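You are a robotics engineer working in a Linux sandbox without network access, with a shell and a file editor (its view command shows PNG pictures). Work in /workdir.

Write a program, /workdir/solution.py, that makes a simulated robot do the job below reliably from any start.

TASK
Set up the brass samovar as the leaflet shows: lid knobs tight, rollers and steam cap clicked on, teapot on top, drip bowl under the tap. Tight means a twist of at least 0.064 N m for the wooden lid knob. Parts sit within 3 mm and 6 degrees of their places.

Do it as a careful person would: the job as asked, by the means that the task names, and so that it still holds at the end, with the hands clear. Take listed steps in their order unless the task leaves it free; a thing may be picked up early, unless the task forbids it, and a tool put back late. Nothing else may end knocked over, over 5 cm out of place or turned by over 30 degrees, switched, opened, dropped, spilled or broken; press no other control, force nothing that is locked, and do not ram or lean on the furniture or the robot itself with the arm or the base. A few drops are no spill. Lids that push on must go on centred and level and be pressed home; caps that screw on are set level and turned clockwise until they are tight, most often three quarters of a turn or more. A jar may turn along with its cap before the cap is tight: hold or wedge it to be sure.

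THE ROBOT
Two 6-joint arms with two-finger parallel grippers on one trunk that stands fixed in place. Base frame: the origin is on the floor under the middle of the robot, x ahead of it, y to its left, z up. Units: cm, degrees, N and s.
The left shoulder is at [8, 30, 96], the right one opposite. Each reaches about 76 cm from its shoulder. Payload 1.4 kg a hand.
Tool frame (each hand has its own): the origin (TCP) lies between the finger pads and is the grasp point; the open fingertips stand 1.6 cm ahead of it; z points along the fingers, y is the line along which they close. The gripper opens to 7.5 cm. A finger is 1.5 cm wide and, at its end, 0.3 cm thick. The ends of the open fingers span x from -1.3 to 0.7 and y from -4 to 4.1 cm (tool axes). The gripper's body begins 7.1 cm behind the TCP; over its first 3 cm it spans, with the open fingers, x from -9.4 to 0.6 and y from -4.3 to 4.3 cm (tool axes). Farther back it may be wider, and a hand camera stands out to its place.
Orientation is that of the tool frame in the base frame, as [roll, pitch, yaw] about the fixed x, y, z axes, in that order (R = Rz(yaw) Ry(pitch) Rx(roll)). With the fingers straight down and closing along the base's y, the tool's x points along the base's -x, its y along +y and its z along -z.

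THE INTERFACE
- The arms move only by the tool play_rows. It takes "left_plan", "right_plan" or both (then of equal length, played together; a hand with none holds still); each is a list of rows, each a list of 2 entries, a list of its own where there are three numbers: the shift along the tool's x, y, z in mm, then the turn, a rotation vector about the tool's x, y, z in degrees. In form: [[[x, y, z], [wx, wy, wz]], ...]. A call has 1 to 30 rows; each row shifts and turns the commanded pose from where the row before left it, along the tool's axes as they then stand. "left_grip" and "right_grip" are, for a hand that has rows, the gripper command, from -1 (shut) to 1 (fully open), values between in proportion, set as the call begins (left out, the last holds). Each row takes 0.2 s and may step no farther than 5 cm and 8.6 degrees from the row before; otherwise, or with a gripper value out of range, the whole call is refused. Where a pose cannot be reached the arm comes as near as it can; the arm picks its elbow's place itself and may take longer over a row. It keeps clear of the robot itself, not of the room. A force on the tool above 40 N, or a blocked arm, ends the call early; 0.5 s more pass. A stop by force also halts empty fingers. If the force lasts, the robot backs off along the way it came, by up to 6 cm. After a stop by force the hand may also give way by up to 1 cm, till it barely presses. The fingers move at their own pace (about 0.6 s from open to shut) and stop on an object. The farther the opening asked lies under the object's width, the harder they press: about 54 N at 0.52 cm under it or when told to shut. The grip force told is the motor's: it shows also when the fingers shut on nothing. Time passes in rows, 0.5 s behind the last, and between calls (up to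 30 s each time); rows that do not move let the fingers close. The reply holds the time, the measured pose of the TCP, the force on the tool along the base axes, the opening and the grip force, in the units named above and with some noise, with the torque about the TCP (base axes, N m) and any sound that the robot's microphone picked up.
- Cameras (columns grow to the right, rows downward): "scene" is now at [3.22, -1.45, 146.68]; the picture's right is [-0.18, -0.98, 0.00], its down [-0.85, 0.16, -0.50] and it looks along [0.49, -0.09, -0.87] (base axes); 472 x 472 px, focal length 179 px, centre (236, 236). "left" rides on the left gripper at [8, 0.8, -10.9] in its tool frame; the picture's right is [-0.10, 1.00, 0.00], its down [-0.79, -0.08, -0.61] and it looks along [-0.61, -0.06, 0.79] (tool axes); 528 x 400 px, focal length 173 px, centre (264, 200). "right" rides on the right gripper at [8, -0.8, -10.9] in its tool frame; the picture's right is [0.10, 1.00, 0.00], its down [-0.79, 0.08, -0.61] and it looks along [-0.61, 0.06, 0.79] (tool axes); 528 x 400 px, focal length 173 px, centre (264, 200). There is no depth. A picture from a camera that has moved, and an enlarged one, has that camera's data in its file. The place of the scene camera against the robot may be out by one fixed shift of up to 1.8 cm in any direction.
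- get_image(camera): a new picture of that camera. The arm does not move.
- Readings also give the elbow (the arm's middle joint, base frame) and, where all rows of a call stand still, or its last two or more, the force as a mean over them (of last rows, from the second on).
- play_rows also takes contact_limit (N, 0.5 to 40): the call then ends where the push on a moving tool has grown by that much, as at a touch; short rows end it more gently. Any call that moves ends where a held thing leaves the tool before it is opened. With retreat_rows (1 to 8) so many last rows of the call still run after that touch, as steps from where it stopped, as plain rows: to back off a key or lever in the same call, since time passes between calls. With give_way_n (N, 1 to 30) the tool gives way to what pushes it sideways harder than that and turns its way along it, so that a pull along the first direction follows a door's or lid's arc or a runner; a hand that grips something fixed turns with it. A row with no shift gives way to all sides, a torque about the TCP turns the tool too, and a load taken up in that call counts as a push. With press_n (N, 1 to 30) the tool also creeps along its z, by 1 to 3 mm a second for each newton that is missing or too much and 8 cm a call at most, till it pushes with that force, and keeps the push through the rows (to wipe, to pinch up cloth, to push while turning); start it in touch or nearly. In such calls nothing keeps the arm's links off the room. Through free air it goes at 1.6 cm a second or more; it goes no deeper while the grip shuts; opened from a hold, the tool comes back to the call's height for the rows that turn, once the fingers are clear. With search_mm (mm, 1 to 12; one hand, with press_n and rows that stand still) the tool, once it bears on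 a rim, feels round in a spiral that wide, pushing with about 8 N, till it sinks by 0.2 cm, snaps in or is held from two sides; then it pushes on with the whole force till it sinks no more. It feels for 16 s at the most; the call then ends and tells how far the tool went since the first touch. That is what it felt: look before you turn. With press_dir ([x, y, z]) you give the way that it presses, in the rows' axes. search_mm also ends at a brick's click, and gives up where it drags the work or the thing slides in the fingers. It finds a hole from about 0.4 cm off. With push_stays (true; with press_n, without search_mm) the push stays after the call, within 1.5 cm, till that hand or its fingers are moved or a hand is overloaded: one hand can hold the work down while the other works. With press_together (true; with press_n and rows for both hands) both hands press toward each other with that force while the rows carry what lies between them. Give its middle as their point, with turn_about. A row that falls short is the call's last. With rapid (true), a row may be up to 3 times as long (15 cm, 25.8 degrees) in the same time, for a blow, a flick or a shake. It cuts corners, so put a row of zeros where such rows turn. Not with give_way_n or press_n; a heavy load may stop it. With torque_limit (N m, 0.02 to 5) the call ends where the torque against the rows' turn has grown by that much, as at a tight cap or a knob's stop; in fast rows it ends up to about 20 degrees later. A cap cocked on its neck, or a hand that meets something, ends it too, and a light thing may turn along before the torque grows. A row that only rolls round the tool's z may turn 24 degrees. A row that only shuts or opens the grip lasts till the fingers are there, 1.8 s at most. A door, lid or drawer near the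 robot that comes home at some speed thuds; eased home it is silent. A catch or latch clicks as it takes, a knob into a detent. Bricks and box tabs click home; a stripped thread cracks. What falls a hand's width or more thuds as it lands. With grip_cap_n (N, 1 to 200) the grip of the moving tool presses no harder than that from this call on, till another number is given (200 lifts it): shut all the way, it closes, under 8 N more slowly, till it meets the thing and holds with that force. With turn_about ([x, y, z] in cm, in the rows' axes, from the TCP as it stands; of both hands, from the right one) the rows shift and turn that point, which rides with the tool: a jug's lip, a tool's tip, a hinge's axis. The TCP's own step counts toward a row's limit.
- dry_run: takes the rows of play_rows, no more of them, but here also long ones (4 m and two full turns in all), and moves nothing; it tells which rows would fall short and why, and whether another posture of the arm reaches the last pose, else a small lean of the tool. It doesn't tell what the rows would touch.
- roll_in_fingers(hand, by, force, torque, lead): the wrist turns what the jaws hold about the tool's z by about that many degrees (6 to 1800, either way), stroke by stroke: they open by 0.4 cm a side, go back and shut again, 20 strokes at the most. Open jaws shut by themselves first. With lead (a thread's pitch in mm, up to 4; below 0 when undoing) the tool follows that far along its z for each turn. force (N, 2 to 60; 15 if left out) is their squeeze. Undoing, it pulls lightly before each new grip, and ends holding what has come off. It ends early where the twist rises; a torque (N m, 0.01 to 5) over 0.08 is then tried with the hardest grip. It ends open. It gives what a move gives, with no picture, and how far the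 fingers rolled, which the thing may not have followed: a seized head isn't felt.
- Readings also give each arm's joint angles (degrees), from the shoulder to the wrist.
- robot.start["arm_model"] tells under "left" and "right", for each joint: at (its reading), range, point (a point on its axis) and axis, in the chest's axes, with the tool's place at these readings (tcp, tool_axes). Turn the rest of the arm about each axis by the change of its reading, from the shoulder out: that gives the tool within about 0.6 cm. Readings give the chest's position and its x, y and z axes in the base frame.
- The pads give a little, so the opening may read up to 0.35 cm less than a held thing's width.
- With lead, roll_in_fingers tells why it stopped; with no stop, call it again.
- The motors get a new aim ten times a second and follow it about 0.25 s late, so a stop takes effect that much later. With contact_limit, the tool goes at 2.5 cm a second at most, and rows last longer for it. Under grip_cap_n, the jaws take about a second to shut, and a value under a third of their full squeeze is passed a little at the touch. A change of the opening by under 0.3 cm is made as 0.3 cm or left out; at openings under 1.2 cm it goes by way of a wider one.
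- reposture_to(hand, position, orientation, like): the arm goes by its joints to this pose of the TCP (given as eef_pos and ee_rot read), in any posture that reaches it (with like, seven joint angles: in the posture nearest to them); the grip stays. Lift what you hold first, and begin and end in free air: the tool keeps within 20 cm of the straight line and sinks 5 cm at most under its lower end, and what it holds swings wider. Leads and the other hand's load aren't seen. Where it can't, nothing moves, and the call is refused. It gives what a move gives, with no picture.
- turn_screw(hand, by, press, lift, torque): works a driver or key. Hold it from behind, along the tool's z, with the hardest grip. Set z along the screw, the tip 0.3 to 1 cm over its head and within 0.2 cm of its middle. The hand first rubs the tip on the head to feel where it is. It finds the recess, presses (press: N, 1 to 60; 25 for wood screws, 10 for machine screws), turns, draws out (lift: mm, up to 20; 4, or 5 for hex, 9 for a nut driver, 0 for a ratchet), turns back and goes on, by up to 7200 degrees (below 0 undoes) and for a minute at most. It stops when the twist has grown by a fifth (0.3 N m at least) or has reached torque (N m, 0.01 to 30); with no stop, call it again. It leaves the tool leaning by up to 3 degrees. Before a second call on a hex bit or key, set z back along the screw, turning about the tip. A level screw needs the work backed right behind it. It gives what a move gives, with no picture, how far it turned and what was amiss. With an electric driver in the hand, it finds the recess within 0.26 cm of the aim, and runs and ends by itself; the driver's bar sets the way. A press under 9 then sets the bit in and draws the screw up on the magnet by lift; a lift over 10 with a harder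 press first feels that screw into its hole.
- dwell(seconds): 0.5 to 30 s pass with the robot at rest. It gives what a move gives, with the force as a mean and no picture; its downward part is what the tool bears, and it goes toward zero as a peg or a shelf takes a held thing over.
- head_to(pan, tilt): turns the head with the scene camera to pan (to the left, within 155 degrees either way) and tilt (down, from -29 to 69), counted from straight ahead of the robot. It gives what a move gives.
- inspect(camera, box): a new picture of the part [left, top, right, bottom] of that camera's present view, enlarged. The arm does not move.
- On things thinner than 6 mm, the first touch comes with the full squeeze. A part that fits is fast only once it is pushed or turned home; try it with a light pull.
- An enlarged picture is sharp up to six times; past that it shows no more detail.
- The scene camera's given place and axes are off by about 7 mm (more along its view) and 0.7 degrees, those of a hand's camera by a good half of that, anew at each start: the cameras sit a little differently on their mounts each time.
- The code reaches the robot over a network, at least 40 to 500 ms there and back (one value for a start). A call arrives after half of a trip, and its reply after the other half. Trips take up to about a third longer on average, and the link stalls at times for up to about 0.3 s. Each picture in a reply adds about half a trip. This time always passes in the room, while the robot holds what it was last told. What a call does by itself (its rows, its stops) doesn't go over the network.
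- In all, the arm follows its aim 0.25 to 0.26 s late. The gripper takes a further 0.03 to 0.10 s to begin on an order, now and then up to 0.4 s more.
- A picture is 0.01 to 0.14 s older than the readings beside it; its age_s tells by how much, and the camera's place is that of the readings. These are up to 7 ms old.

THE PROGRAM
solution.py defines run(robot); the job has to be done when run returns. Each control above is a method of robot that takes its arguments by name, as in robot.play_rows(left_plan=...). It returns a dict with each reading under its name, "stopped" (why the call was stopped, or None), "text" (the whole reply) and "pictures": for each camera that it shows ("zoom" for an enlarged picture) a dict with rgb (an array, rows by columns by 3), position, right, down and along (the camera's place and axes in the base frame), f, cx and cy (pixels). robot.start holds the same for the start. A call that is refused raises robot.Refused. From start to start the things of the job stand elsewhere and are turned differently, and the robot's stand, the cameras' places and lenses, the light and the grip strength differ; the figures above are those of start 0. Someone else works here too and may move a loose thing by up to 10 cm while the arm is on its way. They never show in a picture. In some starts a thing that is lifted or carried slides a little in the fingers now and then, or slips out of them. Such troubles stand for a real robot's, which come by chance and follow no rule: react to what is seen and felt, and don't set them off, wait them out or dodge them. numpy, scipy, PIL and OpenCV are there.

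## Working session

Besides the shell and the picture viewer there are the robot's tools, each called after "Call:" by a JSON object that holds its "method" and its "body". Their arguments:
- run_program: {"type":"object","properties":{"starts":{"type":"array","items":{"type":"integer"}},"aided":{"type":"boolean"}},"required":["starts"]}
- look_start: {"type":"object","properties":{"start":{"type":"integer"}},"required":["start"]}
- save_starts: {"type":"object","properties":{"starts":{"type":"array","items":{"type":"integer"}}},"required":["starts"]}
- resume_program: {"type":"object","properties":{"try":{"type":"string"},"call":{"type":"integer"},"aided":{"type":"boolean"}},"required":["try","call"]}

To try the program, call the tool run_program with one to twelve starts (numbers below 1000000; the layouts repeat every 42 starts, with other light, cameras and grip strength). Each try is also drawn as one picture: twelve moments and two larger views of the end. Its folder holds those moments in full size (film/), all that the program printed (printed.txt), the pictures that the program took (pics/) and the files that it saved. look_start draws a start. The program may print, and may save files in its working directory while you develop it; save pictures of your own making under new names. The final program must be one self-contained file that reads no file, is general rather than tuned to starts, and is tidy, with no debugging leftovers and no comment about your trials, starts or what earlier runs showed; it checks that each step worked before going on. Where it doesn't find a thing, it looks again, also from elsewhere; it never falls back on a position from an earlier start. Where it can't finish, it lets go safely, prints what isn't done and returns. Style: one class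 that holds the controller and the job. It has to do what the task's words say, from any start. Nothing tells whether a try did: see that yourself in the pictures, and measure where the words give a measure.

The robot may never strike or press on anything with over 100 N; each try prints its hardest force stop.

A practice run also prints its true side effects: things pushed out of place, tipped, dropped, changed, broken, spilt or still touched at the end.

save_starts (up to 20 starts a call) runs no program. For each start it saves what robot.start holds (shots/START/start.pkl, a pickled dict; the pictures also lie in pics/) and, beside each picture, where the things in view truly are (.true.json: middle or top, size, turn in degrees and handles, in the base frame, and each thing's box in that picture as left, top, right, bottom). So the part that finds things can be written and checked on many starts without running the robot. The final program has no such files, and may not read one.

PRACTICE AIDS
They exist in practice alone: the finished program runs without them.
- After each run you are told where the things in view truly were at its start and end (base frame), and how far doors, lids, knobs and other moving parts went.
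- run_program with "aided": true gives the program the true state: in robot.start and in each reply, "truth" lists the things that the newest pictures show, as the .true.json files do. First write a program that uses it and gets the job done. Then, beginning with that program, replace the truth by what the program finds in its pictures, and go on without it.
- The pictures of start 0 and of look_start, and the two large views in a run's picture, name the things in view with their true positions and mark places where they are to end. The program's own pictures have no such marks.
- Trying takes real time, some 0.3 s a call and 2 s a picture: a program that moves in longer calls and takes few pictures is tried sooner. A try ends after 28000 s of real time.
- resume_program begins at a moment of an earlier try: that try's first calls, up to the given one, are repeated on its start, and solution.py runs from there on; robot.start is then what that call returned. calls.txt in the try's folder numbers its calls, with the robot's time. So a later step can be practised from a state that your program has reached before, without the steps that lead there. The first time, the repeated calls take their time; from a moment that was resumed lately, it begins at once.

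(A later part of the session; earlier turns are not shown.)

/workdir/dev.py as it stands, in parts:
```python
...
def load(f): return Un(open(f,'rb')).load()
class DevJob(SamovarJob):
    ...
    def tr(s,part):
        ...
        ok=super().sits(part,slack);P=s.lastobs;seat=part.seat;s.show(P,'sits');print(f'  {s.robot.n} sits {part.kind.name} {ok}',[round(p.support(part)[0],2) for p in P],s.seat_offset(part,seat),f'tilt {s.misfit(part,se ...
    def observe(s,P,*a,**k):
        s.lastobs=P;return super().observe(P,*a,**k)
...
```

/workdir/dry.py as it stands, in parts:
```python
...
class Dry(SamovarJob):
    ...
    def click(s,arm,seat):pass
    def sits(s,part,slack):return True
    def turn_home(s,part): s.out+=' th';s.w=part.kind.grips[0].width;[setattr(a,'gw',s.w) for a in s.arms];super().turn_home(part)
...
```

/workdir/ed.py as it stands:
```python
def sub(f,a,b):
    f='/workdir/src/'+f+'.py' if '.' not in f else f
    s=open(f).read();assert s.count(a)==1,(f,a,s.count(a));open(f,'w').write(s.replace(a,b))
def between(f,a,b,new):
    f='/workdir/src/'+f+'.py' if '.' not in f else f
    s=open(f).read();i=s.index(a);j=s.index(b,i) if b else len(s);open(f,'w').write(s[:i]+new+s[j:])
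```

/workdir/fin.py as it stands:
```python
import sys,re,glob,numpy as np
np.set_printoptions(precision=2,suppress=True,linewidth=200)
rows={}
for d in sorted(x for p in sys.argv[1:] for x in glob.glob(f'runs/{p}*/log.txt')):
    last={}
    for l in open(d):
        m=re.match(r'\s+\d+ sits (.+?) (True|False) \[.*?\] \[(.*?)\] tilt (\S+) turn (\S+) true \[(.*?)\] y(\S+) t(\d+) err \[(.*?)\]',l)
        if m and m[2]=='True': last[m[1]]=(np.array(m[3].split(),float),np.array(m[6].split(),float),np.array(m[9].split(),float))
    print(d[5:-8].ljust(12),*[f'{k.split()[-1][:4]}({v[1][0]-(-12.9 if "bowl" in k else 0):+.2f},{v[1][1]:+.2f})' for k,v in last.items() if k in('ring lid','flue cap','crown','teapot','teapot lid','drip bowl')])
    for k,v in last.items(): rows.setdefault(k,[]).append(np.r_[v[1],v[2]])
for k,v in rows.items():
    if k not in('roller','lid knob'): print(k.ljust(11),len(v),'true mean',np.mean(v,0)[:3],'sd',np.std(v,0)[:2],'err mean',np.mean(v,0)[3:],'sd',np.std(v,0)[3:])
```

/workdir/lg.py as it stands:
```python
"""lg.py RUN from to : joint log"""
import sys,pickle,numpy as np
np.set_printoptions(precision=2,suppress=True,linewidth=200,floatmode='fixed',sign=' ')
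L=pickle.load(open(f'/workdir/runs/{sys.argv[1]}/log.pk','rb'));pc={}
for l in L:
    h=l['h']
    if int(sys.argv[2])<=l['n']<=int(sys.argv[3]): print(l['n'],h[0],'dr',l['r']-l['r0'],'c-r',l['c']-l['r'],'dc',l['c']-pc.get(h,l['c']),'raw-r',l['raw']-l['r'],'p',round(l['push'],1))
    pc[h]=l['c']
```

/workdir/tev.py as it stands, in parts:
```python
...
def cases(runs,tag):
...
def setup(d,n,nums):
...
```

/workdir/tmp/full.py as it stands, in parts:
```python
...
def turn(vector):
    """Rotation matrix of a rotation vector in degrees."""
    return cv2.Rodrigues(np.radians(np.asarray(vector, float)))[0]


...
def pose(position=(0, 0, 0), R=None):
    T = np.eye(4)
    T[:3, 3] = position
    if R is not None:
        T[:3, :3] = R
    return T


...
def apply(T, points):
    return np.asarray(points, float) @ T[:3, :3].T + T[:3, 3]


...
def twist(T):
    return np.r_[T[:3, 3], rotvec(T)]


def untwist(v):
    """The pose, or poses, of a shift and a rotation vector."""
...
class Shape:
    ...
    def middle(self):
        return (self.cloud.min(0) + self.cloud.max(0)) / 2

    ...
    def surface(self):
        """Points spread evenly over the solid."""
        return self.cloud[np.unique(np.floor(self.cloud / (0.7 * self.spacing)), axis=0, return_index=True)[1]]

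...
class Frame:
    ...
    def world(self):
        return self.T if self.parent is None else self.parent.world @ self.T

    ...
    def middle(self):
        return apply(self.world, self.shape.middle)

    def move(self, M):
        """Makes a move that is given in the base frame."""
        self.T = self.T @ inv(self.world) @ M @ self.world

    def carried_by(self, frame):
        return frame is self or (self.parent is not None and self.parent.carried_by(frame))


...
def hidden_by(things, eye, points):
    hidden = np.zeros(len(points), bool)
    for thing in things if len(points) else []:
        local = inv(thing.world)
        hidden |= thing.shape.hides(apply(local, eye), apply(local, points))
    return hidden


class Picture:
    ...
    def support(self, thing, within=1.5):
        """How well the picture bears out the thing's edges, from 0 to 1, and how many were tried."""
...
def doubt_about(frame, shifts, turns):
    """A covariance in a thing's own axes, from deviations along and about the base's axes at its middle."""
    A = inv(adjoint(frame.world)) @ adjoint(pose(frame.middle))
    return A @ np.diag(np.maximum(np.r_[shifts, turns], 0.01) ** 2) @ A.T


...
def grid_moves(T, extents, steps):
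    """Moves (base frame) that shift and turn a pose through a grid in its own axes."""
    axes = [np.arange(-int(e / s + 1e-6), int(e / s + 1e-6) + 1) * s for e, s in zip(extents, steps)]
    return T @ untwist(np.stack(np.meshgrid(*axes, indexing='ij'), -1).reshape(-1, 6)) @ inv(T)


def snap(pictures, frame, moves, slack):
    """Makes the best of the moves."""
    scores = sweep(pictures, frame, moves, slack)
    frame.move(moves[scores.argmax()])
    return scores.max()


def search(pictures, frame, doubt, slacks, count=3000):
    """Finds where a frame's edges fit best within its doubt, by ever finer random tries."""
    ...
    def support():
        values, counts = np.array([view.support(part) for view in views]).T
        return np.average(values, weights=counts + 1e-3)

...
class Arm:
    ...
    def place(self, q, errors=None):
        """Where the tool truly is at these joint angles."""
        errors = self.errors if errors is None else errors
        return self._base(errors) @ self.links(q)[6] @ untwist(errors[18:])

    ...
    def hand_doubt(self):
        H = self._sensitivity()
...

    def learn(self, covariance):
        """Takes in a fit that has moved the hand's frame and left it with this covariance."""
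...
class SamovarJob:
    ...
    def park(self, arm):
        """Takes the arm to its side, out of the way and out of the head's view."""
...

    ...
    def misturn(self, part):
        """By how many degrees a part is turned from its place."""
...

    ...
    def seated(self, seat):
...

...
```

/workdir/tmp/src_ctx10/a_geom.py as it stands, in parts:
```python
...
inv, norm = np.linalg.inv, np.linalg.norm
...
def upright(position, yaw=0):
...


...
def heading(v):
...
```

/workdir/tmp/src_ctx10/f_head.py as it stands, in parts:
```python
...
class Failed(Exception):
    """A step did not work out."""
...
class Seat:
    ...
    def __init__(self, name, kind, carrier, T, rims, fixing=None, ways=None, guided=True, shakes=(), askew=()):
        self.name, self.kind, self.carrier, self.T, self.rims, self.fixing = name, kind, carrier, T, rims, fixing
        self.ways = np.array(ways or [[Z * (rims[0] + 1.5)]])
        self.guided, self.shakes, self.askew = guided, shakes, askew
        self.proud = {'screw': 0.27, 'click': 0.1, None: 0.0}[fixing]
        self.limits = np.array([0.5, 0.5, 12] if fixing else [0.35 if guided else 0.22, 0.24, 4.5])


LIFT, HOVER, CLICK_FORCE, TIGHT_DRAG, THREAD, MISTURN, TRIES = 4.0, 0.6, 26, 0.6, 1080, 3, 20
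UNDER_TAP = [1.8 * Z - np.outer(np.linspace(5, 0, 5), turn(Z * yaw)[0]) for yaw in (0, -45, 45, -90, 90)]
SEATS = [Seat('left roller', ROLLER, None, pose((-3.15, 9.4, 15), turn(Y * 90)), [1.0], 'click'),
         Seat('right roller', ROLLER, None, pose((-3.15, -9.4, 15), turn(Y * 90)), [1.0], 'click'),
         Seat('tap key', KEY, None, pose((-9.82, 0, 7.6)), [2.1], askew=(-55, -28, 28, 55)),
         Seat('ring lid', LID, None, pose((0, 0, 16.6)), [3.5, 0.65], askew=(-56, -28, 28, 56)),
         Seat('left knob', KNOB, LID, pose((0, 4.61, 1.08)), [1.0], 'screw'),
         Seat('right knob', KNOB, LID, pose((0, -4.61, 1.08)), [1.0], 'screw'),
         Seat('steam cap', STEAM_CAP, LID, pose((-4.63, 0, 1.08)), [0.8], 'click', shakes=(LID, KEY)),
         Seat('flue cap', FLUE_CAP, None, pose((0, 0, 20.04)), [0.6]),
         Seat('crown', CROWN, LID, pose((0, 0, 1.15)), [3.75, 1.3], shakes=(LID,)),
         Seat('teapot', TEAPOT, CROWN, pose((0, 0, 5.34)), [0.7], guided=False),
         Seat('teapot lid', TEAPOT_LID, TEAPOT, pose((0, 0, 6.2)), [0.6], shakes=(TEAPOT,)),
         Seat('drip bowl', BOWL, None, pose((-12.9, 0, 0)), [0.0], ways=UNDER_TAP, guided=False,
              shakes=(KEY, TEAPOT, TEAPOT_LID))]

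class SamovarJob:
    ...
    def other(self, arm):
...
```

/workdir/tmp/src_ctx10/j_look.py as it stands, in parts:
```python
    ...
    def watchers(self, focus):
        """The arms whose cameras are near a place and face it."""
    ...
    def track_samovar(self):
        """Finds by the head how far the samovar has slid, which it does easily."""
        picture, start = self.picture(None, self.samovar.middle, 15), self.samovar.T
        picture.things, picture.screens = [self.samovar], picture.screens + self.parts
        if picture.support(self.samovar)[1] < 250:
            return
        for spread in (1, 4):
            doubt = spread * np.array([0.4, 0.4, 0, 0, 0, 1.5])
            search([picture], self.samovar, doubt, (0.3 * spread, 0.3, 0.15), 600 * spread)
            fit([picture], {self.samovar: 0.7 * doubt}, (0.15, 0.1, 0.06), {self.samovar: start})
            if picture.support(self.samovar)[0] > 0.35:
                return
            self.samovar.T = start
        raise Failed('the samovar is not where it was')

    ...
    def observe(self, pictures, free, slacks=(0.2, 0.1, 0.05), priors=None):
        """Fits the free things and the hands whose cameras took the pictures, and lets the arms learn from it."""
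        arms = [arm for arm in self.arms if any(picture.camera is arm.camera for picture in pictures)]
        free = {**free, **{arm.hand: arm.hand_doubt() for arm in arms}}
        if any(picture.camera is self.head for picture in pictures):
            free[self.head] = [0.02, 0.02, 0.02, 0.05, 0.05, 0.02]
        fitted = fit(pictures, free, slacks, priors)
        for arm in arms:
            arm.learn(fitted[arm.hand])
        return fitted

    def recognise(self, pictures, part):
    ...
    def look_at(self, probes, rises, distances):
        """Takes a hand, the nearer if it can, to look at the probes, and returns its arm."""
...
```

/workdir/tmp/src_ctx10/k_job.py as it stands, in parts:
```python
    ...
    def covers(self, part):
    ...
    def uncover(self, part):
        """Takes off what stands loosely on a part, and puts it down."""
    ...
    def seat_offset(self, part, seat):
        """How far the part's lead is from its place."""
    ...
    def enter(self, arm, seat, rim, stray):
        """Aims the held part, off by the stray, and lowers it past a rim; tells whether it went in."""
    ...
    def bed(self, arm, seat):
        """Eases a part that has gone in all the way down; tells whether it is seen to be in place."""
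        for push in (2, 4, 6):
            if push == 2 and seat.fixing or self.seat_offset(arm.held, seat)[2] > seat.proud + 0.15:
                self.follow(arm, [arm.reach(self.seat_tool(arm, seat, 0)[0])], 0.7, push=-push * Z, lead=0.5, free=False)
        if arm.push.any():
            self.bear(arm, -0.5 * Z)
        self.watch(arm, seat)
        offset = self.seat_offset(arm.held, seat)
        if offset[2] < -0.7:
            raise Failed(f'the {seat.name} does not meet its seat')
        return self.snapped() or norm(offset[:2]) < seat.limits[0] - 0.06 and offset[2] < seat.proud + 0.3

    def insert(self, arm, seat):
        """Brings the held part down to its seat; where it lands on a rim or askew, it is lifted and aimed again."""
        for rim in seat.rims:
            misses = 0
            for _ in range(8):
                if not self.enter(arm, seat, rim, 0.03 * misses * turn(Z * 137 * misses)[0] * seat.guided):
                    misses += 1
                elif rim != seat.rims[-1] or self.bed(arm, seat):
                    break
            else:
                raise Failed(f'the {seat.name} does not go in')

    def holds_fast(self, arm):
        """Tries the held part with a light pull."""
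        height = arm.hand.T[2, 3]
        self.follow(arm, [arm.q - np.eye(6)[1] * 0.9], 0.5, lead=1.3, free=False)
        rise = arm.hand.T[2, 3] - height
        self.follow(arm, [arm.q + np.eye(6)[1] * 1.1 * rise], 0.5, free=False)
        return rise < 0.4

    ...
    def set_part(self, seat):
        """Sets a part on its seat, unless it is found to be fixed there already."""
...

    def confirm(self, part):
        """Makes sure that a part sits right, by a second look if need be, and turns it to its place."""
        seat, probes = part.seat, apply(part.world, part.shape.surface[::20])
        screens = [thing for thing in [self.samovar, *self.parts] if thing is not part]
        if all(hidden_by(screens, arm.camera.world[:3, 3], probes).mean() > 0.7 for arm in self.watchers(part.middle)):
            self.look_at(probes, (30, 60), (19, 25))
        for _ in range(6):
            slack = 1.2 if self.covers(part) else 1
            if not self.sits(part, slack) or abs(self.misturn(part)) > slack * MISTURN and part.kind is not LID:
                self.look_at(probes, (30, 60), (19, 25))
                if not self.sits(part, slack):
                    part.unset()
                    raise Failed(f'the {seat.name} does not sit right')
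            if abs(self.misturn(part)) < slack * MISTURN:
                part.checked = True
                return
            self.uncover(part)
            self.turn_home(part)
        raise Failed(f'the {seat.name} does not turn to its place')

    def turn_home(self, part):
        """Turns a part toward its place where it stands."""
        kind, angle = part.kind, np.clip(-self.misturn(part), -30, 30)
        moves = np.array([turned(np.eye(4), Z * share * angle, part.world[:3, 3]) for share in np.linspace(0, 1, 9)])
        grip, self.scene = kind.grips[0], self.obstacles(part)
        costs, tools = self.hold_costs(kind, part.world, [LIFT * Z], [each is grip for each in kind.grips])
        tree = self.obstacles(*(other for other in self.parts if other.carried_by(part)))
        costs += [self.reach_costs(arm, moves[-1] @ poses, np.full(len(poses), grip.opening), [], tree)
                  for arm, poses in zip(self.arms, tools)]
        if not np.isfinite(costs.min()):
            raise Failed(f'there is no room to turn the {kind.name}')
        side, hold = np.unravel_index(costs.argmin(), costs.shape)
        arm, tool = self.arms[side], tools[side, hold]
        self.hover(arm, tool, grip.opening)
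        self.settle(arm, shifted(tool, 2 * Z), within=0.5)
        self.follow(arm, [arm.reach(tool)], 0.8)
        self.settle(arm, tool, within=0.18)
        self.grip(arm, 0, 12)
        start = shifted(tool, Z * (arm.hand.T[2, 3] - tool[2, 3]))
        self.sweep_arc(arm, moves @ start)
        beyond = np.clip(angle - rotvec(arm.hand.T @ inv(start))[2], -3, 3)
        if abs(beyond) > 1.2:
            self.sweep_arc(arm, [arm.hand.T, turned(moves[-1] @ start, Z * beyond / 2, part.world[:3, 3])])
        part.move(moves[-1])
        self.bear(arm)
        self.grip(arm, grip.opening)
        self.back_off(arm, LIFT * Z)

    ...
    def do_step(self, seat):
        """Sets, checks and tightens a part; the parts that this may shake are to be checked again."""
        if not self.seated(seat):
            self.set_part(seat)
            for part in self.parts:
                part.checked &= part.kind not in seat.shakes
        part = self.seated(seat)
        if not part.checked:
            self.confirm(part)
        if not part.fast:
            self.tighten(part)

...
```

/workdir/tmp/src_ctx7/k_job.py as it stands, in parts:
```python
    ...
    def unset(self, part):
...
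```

```bash
cd /workdir && python3 lg.py 041_start1 1150 1166 | cut -c1-150; python3 - <<'E'
import pickle,numpy as np
np.set_printoptions(precision=1,suppress=True)
L=pickle.load(open('/workdir/runs/041_start1/log.pk','rb'))
print([l['r'] for l in L if l['n']==1165 or l['n']==1164])
E
```

```text
1150 r dr [-0.09 -0.04  0.09 -0.68 -0.20 -0.61] c-r [ 0.09 -0.52 -1.10  0.15  0.87 -0.15] dc [-0.09  0.02 -0.09  0.24 -0.36 -0.83] raw-r [-0.00  0.00 
1151 r dr [ 0.02  0.10 -0.60  1.98 -0.30  0.02] c-r [-0.02 -0.66 -0.41 -0.60  0.76  0.07] dc [-0.09 -0.04  0.09  1.23 -0.42  0.23] raw-r [-0.03 -0.00 
1152 r dr [-0.05 -0.08  0.10 -0.21 -0.10 -0.02] c-r [ 0.05 -0.48 -0.51 -0.68  1.36  0.11] dc [ 0.02  0.10  0.00 -0.29  0.51  0.02] raw-r [ 0.03 -0.02 
1153 r dr [-0.01 -0.05  0.58 -0.99  0.02 -0.10] c-r [ 0.01 -0.51 -0.99  0.05  1.24  0.19] dc [-0.05 -0.08  0.10 -0.26 -0.10 -0.02] raw-r [ 0.03  0.03 
1156 r dr [-0.04  0.10 -0.81  1.20 -0.02  0.51] c-r [ 0.04 -0.66 -0.18 -1.05  1.29  0.33] dc [-0.01 -0.05  0.00  0.09  0.02  0.65] raw-r [-0.03  0.03 
1157 r dr [-0.02 -0.09  1.11 -2.09  0.01 -0.11] c-r [ 0.02 -0.47 -1.30  0.18  1.26  0.19] dc [-0.04  0.10  0.00 -0.86 -0.02 -0.24] raw-r [-0.01  0.01 
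1158 r dr [ 0.01 -0.10  0.30 -0.30 -0.02 -0.01] c-r [-0.01 -0.46 -1.60  0.28  1.29  0.10] dc [-0.02 -0.09  0.00 -0.20  0.01 -0.11] raw-r [-0.02  0.01 
1159 r dr [ 0.00  0.11 -0.40  0.17  0.01 -0.05] c-r [-0.00 -0.67 -1.19  0.02  1.26  0.13] dc [ 0.01 -0.10  0.00 -0.10 -0.02 -0.01] raw-r [-0.03 -0.00 
1160 r dr [-0.02 -0.08  0.22 -0.37 -0.02 -0.13] c-r [ 0.02 -0.47 -1.42  0.92  1.29  0.21] dc [ 0.00  0.11  0.00  0.54  0.01 -0.05] raw-r [-0.00 -0.02 
1161 r dr [-0.02 -0.03  0.27 -0.12  0.02 -0.09] c-r [ 0.02 -0.53 -1.69  1.02  1.25  0.18] dc [-0.02 -0.08  0.00 -0.03 -0.02 -0.13] raw-r [ 0.01  0.01 
1162 r dr [-0.01 -0.09  0.10  0.01 -0.02 -0.11] c-r [ 0.01 -0.46 -1.79  0.94  1.28  0.20] dc [-0.02 -0.03  0.00 -0.07  0.02 -0.09] raw-r [ 0.02  0.00 
1163 r dr [ 0.02  0.83 -0.66 -0.78  0.03 -0.00] c-r [-0.02  0.53 -1.03 -0.27  1.24  0.09] dc [-0.01  1.83  0.10 -1.99 -0.02 -0.11] raw-r [-0.00 -0.03 
1164 r dr [-0.04  0.34 -0.22 -0.79  0.10 -0.10] c-r [ 0.04  1.15 -1.47 -0.26  1.16  0.19] dc [ 0.02  0.96 -0.66 -0.78  0.03 -0.00] raw-r [ 0.04  0.03 
1165 r dr [ 0.01  0.73 -1.09 -0.40  0.09  0.00] c-r [-0.01  1.12 -0.60 -0.65  1.18  0.08] dc [-0.04  0.70 -0.22 -0.79  0.10 -0.10] raw-r [ 0.03  0.00 
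1166 r dr [ 0.38 -1.21 -2.41  4.59  0.92  0.79] c-r [ 0.37 -1.31 -0.46 -0.29  2.03  0.18] dc [ 0.77 -3.64 -2.27  4.95  1.77  0.88] raw-r [ 0.04  0.01 
[array([ 32.7,  41.3,  48.9,  58.4, 149.4,  53.3]), array([ 32.7,  42. ,  47.8,  58. , 149.5,  53.3])]
```

```bash
cd /workdir && cat > tev5.py <<'E'
from tev import *
def height(J,p): return p.seat.T[2,3]+height(J,p.parent) if p is not J.samovar else J.samovar.T[2,3]
def flat(J,part):
    T=part.world;m=apply(T,Z*part.shape.middle[2]);part.move(pose([m[0],m[1],height(J,part)],J.samovar.T[:3,:3]@turn(Z*J.misturn(part)))@inv(T))
for tag,k in(('ring lid',3),('flue cap',7),('crown',8),('teapot',9),('teapot lid',10),('drip bowl',11)):
  res=[];seen=set()
  for d,n,nums,t in cases(['040','041'],tag):
    if d in seen: continue
    try: J,P=setup(d,n,[nums[0]-1,nums[-1]])
    except Exception: continue
    st,_=load(sorted(glob.glob(f'runs/{d}/ck_*.pk'))[0]);J.head.T=st['head'].T
    part=J.seated(SEATS[k]);S,H=P
    if S.camera is not J.head or H.support(part)[1]<100: continue
    seen.add(d)
    S.things,S.screens=[J.samovar],S.screens+J.parts
    search([S],J.samovar,[.4,.4,0,0,0,1],(.3,.3,.15),600)
    fit([S],{J.samovar:[.5,.5,0,0,0,1]},(.15,.1,.06,.06))
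    flat(J,part);H.screens+=H.things;H.things=[part]
    fit([H],{part:doubt_about(part,[.3,.3,.001],[.01,.01,3])},(.2,.1,.05))
    res.append(apply(inv(J.samovar.T),apply(part.world,Z*part.shape.middle[2]))-t)
  print(tag,len(res),np.mean(res,0),np.std(res,0),np.array(res)[:,0])
E
OMP_NUM_THREADS=1 python3 tev5.py 2>&1 | tail -48
```

```text
ring lid 16 [-0.01  0.03  0.02] [0.07 0.04 0.  ] [-0.13  0.06  0.02  0.01 -0.01  0.05 -0.05 -0.03  0.03 -0.11 -0.03 -0.1   0.02 -0.02 -0.11  0.16]
flue cap 13 [-0.11  0.05  0.09] [0.06 0.05 0.  ] [-0.15 -0.03 -0.09  0.02 -0.16 -0.14 -0.17 -0.03 -0.21 -0.15 -0.14 -0.09 -0.08]
crown 13 [-0.1   0.02  0.05] [0.05 0.04 0.  ] [-0.09 -0.01 -0.03 -0.08 -0.05 -0.18 -0.15 -0.13 -0.17 -0.08 -0.12 -0.05 -0.08]
teapot 13 [-0.18  0.07  0.11] [0.09 0.05 0.  ] [-0.17 -0.14 -0.15 -0.18 -0.18 -0.25 -0.23 -0.23 -0.28 -0.27 -0.1   0.07 -0.18]
teapot lid 12 [-0.16  0.05  0.19] [0.05 0.05 0.  ] [-0.19 -0.08 -0.13 -0.23 -0.19 -0.15 -0.16 -0.21 -0.1  -0.16 -0.16 -0.11]
drip bowl 2 [-0.01 -0.02  0.  ] [0.03 0.03 0.  ] [-0.04  0.03]
```

```bash
cd /workdir && python3 - <<'E'
from ed import *
sub('src/j_look.py','''        """Fits the free things and the hands whose cameras took the pictures, and lets the arms learn from it."""
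        arms = [arm for arm in self.arms if any(picture.camera is arm.camera for picture in pictures)]
        free = {**free, **{arm.hand: arm.hand_doubt() for arm in arms}}
        if any(picture.camera is self.head for picture in pictures):
            free[self.head] = [0.02, 0.02, 0.02, 0.05, 0.05, 0.02]
        fitted = fit(pictures, free, slacks, priors)
        for arm in arms:
            arm.learn(fitted[arm.hand])
        return fitted
''','''        """Fits the free things and the cameras that took the pictures. The arms learn from it; the head stays."""
        arms = [arm for arm in self.arms if any(picture.camera is arm.camera for picture in pictures)]
        free = {**free, **{arm.hand: arm.hand_doubt() for arm in arms}, self.head: [0.02, 0.02, 0.02, 0.05, 0.05, 0.02]}
        head = self.head.T
        fitted = fit(pictures, free, slacks, priors)
        self.head.T = head
        for arm in arms:
            arm.learn(fitted[arm.hand])
''')
sub('src/j_look.py','''        for spread in (1, 4):
            doubt = spread * np.array([0.4, 0.4, 0, 0, 0, 1.5])
            search([picture], self.samovar, doubt, (0.3 * spread, 0.3, 0.15), 600 * spread)
            fit([picture], {self.samovar: 0.7 * doubt}, (0.15, 0.1, 0.06), {self.samovar: start})
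''','''        for extent in (0, 3, 11):
            moves = grid_moves(start, (extent, extent, 0, 0, 0, 6 * extent ** 0.5), (0.5, 0.5, 1, 1, 1, 3))
            snap([picture], self.samovar, moves, 0.4)
            doubt, guess = np.array([0.4, 0.4, 0, 0, 0, 1.5]), self.samovar.T
            search([picture], self.samovar, doubt, (0.3, 0.3, 0.15), 600)
            fit([picture], {self.samovar: 0.7 * doubt}, (0.15, 0.1, 0.06), {self.samovar: guess})
''')
sub('src/f_head.py','pose((0, 0, 20.04))','pose((0, 0, 19.96))')
sub('src/f_head.py','pose((0, 0, 1.15))','pose((0, 0, 1.07))')
sub('src/f_head.py','[3.75, 1.3]','[3.8, 1.35]')
sub('src/f_head.py','pose((0, 0, 5.34)), [0.7]','pose((0, 0, 5.28)), [0.75]')
sub('src/f_head.py','pose((0, 0, 19.96)), [0.6]','pose((0, 0, 19.96)), [0.68]')
sub('src/f_head.py',"[0.35 if guided else 0.22, 0.24, 4.5]","[0.35, 0.26, 4.5]")
sub('src/f_head.py',"LIFT, HOVER, CLICK_FORCE, TIGHT_DRAG, THREAD, MISTURN, TRIES = 4.0, 0.6, 26, 0.6, 1080, 3, 20",
'''LIFT, HOVER = 4.0, 0.6  # cm over a grip's place, and over a rim
OFF_CENTRE, MISTURN = 0.18, 3  # cm and degrees by which a part may be off its place
CLICK_FORCE = 26  # N
THREAD, TIGHT_DRAG = 1080, 0.6  # a knob's degrees till it is down, and the cm that it drags the hand when tight
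TRIES = 20  # for each seat''')
sub('src/k_job.py',"norm(offset[:2]) < seat.limits[0] - 0.06 and offset[2] < seat.proud + 0.3",
"norm(offset[:2]) < 0.8 * (seat.limits[0] if seat.guided else OFF_CENTRE) and (\n            offset[2] < seat.proud + 0.3)")
between('src/k_job.py','    def insert(self','    def holds_fast','''    def insert(self, arm, seat):
        """Brings the held part down to its seat; where it lands on a rim or off its place, it is aimed again."""
        for rim in seat.rims:
            misses, trim = 0, np.zeros(3)
            for _ in range(8):
                if not self.enter(arm, seat, rim, 0.03 * misses * turn(Z * 137 * misses)[0] if seat.guided else trim):
                    misses += 1
                elif rim != seat.rims[-1] or self.bed(arm, seat):
                    break
                else:
                    trim = np.clip(trim - self.seat_offset(arm.held, seat) * [0.5, 0.5, 0], -0.4, 0.4)
            else:
                raise Failed(f'the {seat.name} does not go in')

''')
between('src/k_job.py','    def confirm(self','    def turn_home','''    def centred(self, part, slack):
        """Tells whether a part is near enough to its place, from the head's free view of it lying flat on its seat."""
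        for arm in self.arms:
            self.park(arm)
        self.track_samovar()
        picture = self.picture(None, part.middle, part.shape.reach + 2.5)
        picture.things, picture.screens = [part], picture.things + picture.screens
        height = TABLE_HEIGHT + sum(other.seat.T[2, 3] for other in self.parts if part.carried_by(other))
        x, y, _ = apply(part.world, Z * part.shape.middle[2])
        part.move(upright((x, y, height), heading(part.world[:3, 0])) @ inv(part.world))
        fit([picture], {part: doubt_about(part, (0.3, 0.3, 0), (0, 0, 3))}, (0.2, 0.1, 0.05))
        return norm(self.seat_offset(part, part.seat)[:2]) < slack * OFF_CENTRE

    def confirm(self, part):
        """Makes sure that a part sits right, by a second look if need be, and turns it to its place."""
        seat, probes = part.seat, apply(part.world, part.shape.surface[::20])
        screens = [thing for thing in [self.samovar, *self.parts] if thing is not part]
        if all(hidden_by(screens, arm.camera.world[:3, 3], probes).mean() > 0.7 for arm in self.watchers(part.middle)):
            self.look_at(probes, (30, 60), (19, 25))
        for _ in range(6):
            slack = 1.3 if self.covers(part) else 1
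            sits = self.sits(part, slack)
            if not sits or abs(self.misturn(part)) > slack * MISTURN and part.kind is not LID:
                self.look_at(probes, (30, 60), (19, 25))
                sits = self.sits(part, slack)
            if not (sits and (seat.guided or self.centred(part, slack))):
                part.unset()
                raise Failed(f'the {seat.name} does not sit right')
            if abs(self.misturn(part)) < slack * MISTURN:
                part.checked = True
                return
            self.uncover(part)
            self.turn_home(part)
        raise Failed(f'the {seat.name} does not turn to its place')

''')
sub('dev.py','''    def observe(s,P''','''    def centred(s,part,slack):
        ok=super().centred(part,slack);print(f'  {s.robot.n} centred {part.kind.name} {ok}',s.seat_offset(part,part.seat),f'turn {s.misturn(part):.1f}',s.tr(part));return ok
    def observe(s,P''')
E
grep -n "observe(" src/*.py | cut -c1-150; cat src/a_geom.py | grep -n "^def\|^[A-Z]\|^import\|^from"
```

```text
src/j_look.py:112:    def observe(self, pictures, free, slacks=(0.2, 0.1, 0.05), priors=None):
src/k_job.py:18:        self.observe([picture], {part: self.resting_doubt(part, 0.15, 4)}, (0.12, 0.08, 0.05), {part: start})
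src/k_job.py:147:        self.observe(pictures, free)
src/k_job.py:149:            self.observe(pictures, free)
src/k_job.py:305:        self.observe(pictures, free)
src/k_job.py:307:            self.observe(pictures, free)
src/k_job.py:382:            self.observe(pictures, {lid: [0.03, 0.03, 0.02, 0.2, 0.2, 2]}, (0.15, 0.07))
3:Every part has a shape model whose edges are fitted to the pictures. That gives the true pose of
5:Units are cm, degrees and N; poses are 4x4 matrices in the base frame unless told otherwise.
7:import itertools
8:from collections import Counter
9:from functools import cached_property
11:import cv2
12:import numpy as np
13:from scipy.spatial import ConvexHull, cKDTree
14:from scipy.spatial.transform import Rotation
16:X, Y, Z = np.eye(3)
18:RANDOM = np.random.default_rng(1)
23:def unit(v):
28:def turn(vector):
33:def rotvec(R):
37:def pose(position=(0, 0, 0), R=None):
45:def upright(position, yaw=0):
49:def shifted(T, shift):
53:def turned(T, vector, pivot):
58:def apply(T, points):
62:def heading(v):
66:def wrap(angle, period=360):
70:def angle_between(a, b):
74:def swing(a, b):
79:def across(axis):
85:def twist(T):
89:def untwist(v):
98:def adjoint(T):
106:def spins(angles):
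110:def box_distance(points, low, high):
115:def first(items):
119:def camera_pose(picture):
```

```bash
cd /workdir && python3 - <<'E'
from ed import *
sub('src/f_head.py',"[2.1], askew=(-55, -28, 28, 55))","[2.1], shakes=(BOWL,), askew=(-55, -28, 28, 55))")
sub('src/f_head.py',"shakes=(KEY, TEAPOT, TEAPOT_LID)","shakes=(KEY, LID, TEAPOT, TEAPOT_LID)")
sub('src/k_job.py','''            self.set_part(seat)
            for part in self.parts:
                part.checked &= part.kind not in seat.shakes
''','''            self.set_part(seat)
            self.shake(seat)
''')
sub('src/k_job.py','''        """Sets, checks and tightens a part; the parts that this may shake are to be checked again."""''','''        """Sets, checks and tightens a part."""''')
sub('src/k_job.py','''            self.uncover(part)
            self.turn_home(part)
''','''            self.uncover(part)
            self.shake(seat)
            self.turn_home(part)
''')
sub('src/k_job.py','''    def confirm(self, part):''','''    def shake(self, seat):
        """Notes that the parts which work at this seat may have shaken are to be checked again."""
        for part in self.parts:
            part.checked &= part.kind not in seat.shakes

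    def confirm(self, part):''')
E
python3 -c "import dv"; cat > tev6.py <<'E'
from tev import *
for d,n,nums,t in list(cases(['041'],'teapot'))[::2]:
    J,P=setup(d,n,[nums[0]-1,nums[-1]])
    st,_=load(sorted(glob.glob(f'runs/{d}/ck_*.pk'))[0]);J.head.T=st['head'].T
    S,H=P;seq=[];part=J.seated(SEATS[9])
    def pic(*a):
        p=seq.pop(0);p.things=J.fixtures[:4]+J.parts;return p
    sc=list(S.screens)
    J.picture=pic;J.park=lambda a:0;seq+=[S,H]
    for p in J.parts: p.seat=p.seat
    ok=J.centred(part,1);out=[ok,apply(inv(J.samovar.T),apply(part.world,Z*3.5))-t]
    T=J.samovar.T
    for sh in((1.5,-1,0,0,0,4),(6,-7,0,0,0,-12)):
        J.samovar.T=T@untwist(np.array(sh,float));S.screens=list(sc);seq.append(S);t0=time.time()
        try: J.track_samovar();out+=[twist(inv(T)@J.samovar.T)[[0,1,5]],round(time.time()-t0,1)]
        except Failed as e: out+=['lost']
    print(d,n,*out)
E
OMP_NUM_THREADS=1 python3 tev6.py
```

```text
041_start0 1065 True [-0.09  0.02 -0.05] [ 0.23 -0.07  1.92] 0.1 [-0.  0. -0.] 0.4
041_start0 1196 True [-0.06  0.02 -0.05] [ 0.01 -0.    0.04] 0.1 [-0. -0. -0.] 0.3
041_start1 1651 True [-0.01  0.11 -0.05] [ 0.01 -0.    0.04] 0.1 [ 0. -0. -0.] 0.3
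041_start11 1647 True [-0.06  0.03 -0.05] [ 0.01 -0.    0.05] 0.1 [-0.  0.  0.] 0.3
041_start11 1774 False [ 0.07  0.06 -0.05] [ 0.01 -0.    0.05] 0.1 [-0.  0.  0.] 0.4
041_start18 1299 False [-0.05  0.1  -0.05] [0.01 0.   0.03] 0.1 [-0. -0. -0.] 0.3
041_start2 1258 True [-0.12  0.15 -0.05] [0.01 0.   0.05] 0.1 [-0. -0. -0.] 0.4
041_start2 1381 True [-0.11  0.14 -0.05] [ 0.01 -0.    0.06] 0.1 [  6.  -7. -12.] 0.0
041_start3 1072 False [ 0.01  0.05 -0.05] [0.   0.   0.03] 0.1 [-0. -0.  0.] 0.4
041_start3 1232 True [-0.19 -0.01 -0.05] [ 1.5 -1.   4. ] 0.0 [  6.  -7. -12.] 0.0
041_start4 1052 True [ 0.19  0.01 -0.05] [ 0.01 -0.    0.06] 0.1 [-0.  0.  0.] 0.3
041_start5 1156 True [ 0.03 -0.04 -0.05] [ 0.01 -0.    0.05] 0.1 [-0.  0.  0.] 0.3
```

```bash
cd /workdir && cat > tev7.py <<'E'
from tev import *
R=[]
for tag in('tap key','ring lid','steam cap','crown','teapot','drip bowl'):
  for d,n,nums,t in list(cases(['041'],tag))[::3]:
    cs=[c for c in range(nums[0]-4,nums[0])]
    try: J,P=setup(d,n,[nums[0]-1] if tag not in('ring lid','steam cap') else [nums[0]-len(nums)-1])
    except Exception: continue
    S=P[0]
    if S.camera is not J.head: continue
    S.things,S.screens=[J.samovar],S.screens+J.parts;a=S.support(J.samovar);T=J.samovar.T
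    J.samovar.T=T@untwist(np.array((.23,-.07,0,0,0,1.9)));R.append((a[0],S.support(J.samovar)[0],a[1]))
R=np.array(R);R=R[R[:,2]>=250];print(np.sort(R[:,0]),np.sort(R[:,1]),sep='\n')
E
OMP_NUM_THREADS=1 python3 tev7.py
```

```text
[0.59 0.6  0.61 0.63 0.63 0.63 0.65 0.65 0.67 0.68 0.68 0.68 0.68 0.68 0.68 0.69 0.69 0.69 0.69 0.7  0.7  0.7  0.7  0.7  0.7  0.71 0.71 0.72 0.72 0.72 0.72 0.72 0.72
 0.73 0.73 0.75 0.75 0.75]
[0.38 0.38 0.4  0.4  0.41 0.42 0.42 0.43 0.44 0.44 0.45 0.46 0.46 0.46 0.46 0.46 0.46 0.46 0.47 0.47 0.47 0.48 0.48 0.48 0.49 0.49 0.49 0.49 0.49 0.5  0.5  0.5  0.5
 0.5  0.51 0.52 0.52 0.57]
```

```bash
cd /workdir && python3 - <<'E'
from ed import *
between('src/j_look.py','        for extent in (0, 3, 11):','    def register','''        found, doubt = [(0.35, start)], np.array([0.4, 0.4, 0, 0, 0, 1.5])
        for extent in (0, 3, 11):
            self.samovar.T = start
            moves = grid_moves(start, (extent, extent, 0, 0, 0, 6 * extent ** 0.5), (0.5, 0.5, 1, 1, 1, 3))
            snap([picture], self.samovar, moves, 0.4)
            guess = self.samovar.T
            search([picture], self.samovar, doubt, (0.3, 0.3, 0.15), 600)
            fit([picture], {self.samovar: 0.7 * doubt}, (0.15, 0.1, 0.06), {self.samovar: guess})
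            found.append((picture.support(self.samovar)[0], self.samovar.T))
            if found[-1][0] > 0.56:
                break
        self.samovar.T = max(found, key=first)[1]
        if self.samovar.T is start:
            raise Failed('the samovar is not where it was')

''')
E
python3 -c "import dv"; OMP_NUM_THREADS=1 python3 tev6.py | head -4; w(){ awk -v a=$2 -v b=$3 '{n=($1=="CK"||$1=="Trouble")?$2+0:$1+0} n>=a&&n<=b' runs/041_start$1/log.txt | cut -c1-170; echo; }; w 2 1350 1466;  w 11 265 345; w 11 470 490; w 11 800 850
```

```text
041_start0 1065 True [-0.09  0.02 -0.05] [-0.    0.    0.01] 0.2 [-0. -0. -0.] 0.4
041_start0 1196 True [-0.06  0.02 -0.05] [ 0.01 -0.    0.04] 0.1 [-0. -0. -0.] 0.3
041_start1 1651 True [-0.01  0.1  -0.05] [ 0.01 -0.    0.04] 0.1 [ 0.  0. -0.] 0.3
041_start11 1647 True [-0.06  0.03 -0.05] [ 0.01 -0.    0.05] 0.1 [-0. -0. -0.] 0.3
  1351 watch [0.66, 0.0] [-0.08 -0.1  -0.14] d 0.1 tilt 2.6 5 err [ 0.  -0.  -0.3]
  1351 bed True [-0.08 -0.1  -0.14] tilt 2.6
  1357 sits drip bowl False [0.75, 0.0] [-0.23 -0.09  0.14] tilt 2.1 turn 0.0 true [-13.11  -0.23   1.5 ] y50 t0 err [-0.   0.1  0.1]
  1362 sits drip bowl False [0.65, 0.72] [-0.25 -0.15 -0.01] tilt 0.5 turn 0.0 true [-13.11  -0.23   1.5 ] y50 t0 err [-0.   0.1 -0. ]
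Trouble 1362: the drip bowl does not sit right.
  1376 sits tap key True [0.48, 0.69] [-0.04 -0.01 -0.02] tilt 1.7 turn 0.7 true [-9.8  -0.09 10.6 ] y-90 t0 err [0.  0.1 0. ]
CK 1377 tap key t=2353 cpu=280
  1380 sits teapot True [0.0, 0.54] [-0.06  0.08  0.12] tilt 1.1 turn -1.4 true [ 0.2  -0.16 26.5 ] y-90 t0 err [-0.2  0.3  0.2]
CK 1381 teapot t=2356 cpu=281
  1386 sits teapot lid True [0.54, 0.66] [-0.    0.04 -0.08] tilt 0.8 turn 0.0 true [ 0.1  -0.06 30.5 ] y-94 t0 err [-0.1  0.1  0.2]
CK 1387 teapot lid t=2363 cpu=282
  1391 pick drip bowl right tilt 23 grip 5.8 1.1 at [ 41. -10.  76.] t 0
  1412 present drip bowl right tilt 25 in hand [ 0.01  0.07 -0.1 ]
  1424 bed False [0.13 0.12 0.02] tilt 1.2
  1427 watch [0.53, 0.66] [ 0.09 -0.23  0.5 ] d 0.27 tilt 0.2 4 err [-0.   0.  -0.1]
  1435 bed True [-0.04  0.06  0.03] tilt 2.2
  1442 sits drip bowl True [0.54, 0.74, 0.0] [-0.05 -0.09  0.06] tilt 0.4 turn 0.0 true [-12.9   -0.03   1.5 ] y47 t0 err [-0.  -0.   0.1]
CK 1443 drip bowl t=2455 cpu=300
  1447 sits tap key True [0.63, 0.5, 0.0] [-0.08 -0.01  0.11] tilt 1.1 turn -1.3 true [-9.8  -0.09 10.6 ] y-90 t0 err [-0.   0.1  0.2]
CK 1448 tap key t=2458 cpu=301
  1456 sits teapot True [0.45, 0.58] [-0.05  0.01  0.07] tilt 0.7 turn -1.9 true [ 0.2  -0.16 26.5 ] y-90 t0 err [-0.2  0.3  0.1]
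CK 1457 teapot t=2478 cpu=302
  1460 sits teapot lid True [0.5, 0.0] [-0.02  0.02 -0.07] tilt 0.6 turn 0.0 true [ 0.1  -0.06 30.5 ] y-94 t0 err [-0.1  0.1  0.1]
CK 1461 teapot lid t=2481 cpu=303

  267 sits tap key True [0.67, 0.53] [0.06 0.01 0.01] tilt 0.3 turn -0.2 true [-9.81 -0.06 10.6 ] y-87 t0 err [0.  0.1 0.1]
CK 268 tap key t=490 cpu=83
  275 pick ring lid left tilt 55 grip 5.4 1.1 at [54. 20. 76.] t 0
  280 sight 0.55 moved [ 0.09  0.35 -0.04] 0 t0 err [0.4 0.3 0.1]
  292 present ring lid left tilt 50 in hand [-0.03  0.    0.02]
Trouble 292: out of the left arm's reach.
Trouble 301: the ring lid lies badly in the fingers.
  309 hold 0.66 w5.18 [ 0.37 -0.01  0.41] [ -1.6 -10.   -2. ]
  318 put down easy [48.7 18.  76.3] t 0
  326 pick ring lid right tilt 50 grip 5.4 1.1 at [49. 18. 76.] t 0
Trouble 339: stopped in row 8 (right hand): the held thing left the tool; the commanded pose is now the measured one.

  476 bed True [-0.02 -0.01  0.26] tilt 0.8
Trouble 480: the left arm did not get there.

  809 lid turn -15.1 true [ 0.01 -0.04 17.8 ] y-102 t0 err [ 0. -0.  0.]
  820 lid turn -14.2 true [-0.09 -0.03 17.8 ] y-101 t0 err [ 0.1 -0.   0. ]
  824 tighten turned 840 fast False
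Trouble 824: the fingers lost the right knob.
  840 lid turn 5.3 true [ 0.01  0.06 17.8 ] y-81 t0 err [0.  0.1 0. ]
  842 sits ring lid True [0.53, 0.61] [ 0.03  0.12 -0.03] tilt 0.1 turn 5.4 true [ 0.01  0.06 17.8 ] y-81 t0 err [ 0.   0.1 -0. ]
```

```bash
cd /workdir
OMP_NUM_THREADS=1 ONLY=[9,11] timeout 500 python3 dry.py 3 2>&1 | tail -5
```

```text
    for r in Pool(min(os.cpu_count(),8)).imap(job,[int(a) for a in sys.argv[1:]]):print(r,flush=True)
             ~~~~~~~~~~~~~~~~~~~~~~~~~~~~~~~~^^^^^^^^^^^^^^^^^^^^^^^^^^^^^^^^^^^^
    raise value
AttributeError: 'R' object has no attribute 'inspect'
```

```bash
cd /workdir && grep -n "def sits" -A3 dry.py; python3 - <<'E'
s=open('/workdir/dry.py').read()
s=s.replace("    def sits(","    def centred(s,part,slack): [s.park(a) for a in s.arms];return True\n    def sits(",1)
open('/workdir/dry.py','w').write(s)
E
OMP_NUM_THREADS=1 ONLY=[9,11] timeout 500 python3 dry.py 3 2>&1 | tail -5
```

```text
43:    def sits(s,part,slack):return True
44-    def turn_home(s,part): s.out+=' th';s.w=part.kind.grips[0].width;[setattr(a,'gw',s.w) for a in s.arms];super().turn_home(part)
45-    def tighten(s,knob):
46-        arm,st=s.stroke(knob);s.out+=f' st{arm.name[0]}{5*len(st)}';arm.gw=2.15;s.hover(arm,shifted(st[len(st)//2],s.goal(knob.seat)[:3,3]),TURNING.opening,2.5);knob.fast=True
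3 [42.  0.] |9 R1.2t50>e64 |11 R1.0t15[r4 1s]>e85 :: The samovar is set up. 14s
```

```bash
cd /workdir; cat solution.py; python3 -c "import dv"; wc -l tmp/full.py; ls runs | tail -12
```

```text
import sys;sys.path.insert(0,'/workdir')
from dev import *
def run(robot):
    full(robot,limit=14)
2274 tmp/full.py
040_start19
040_start3
040_start6
040_start7
041_start0
041_start1
041_start11
041_start18
041_start2
041_start3
041_start4
041_start5
```

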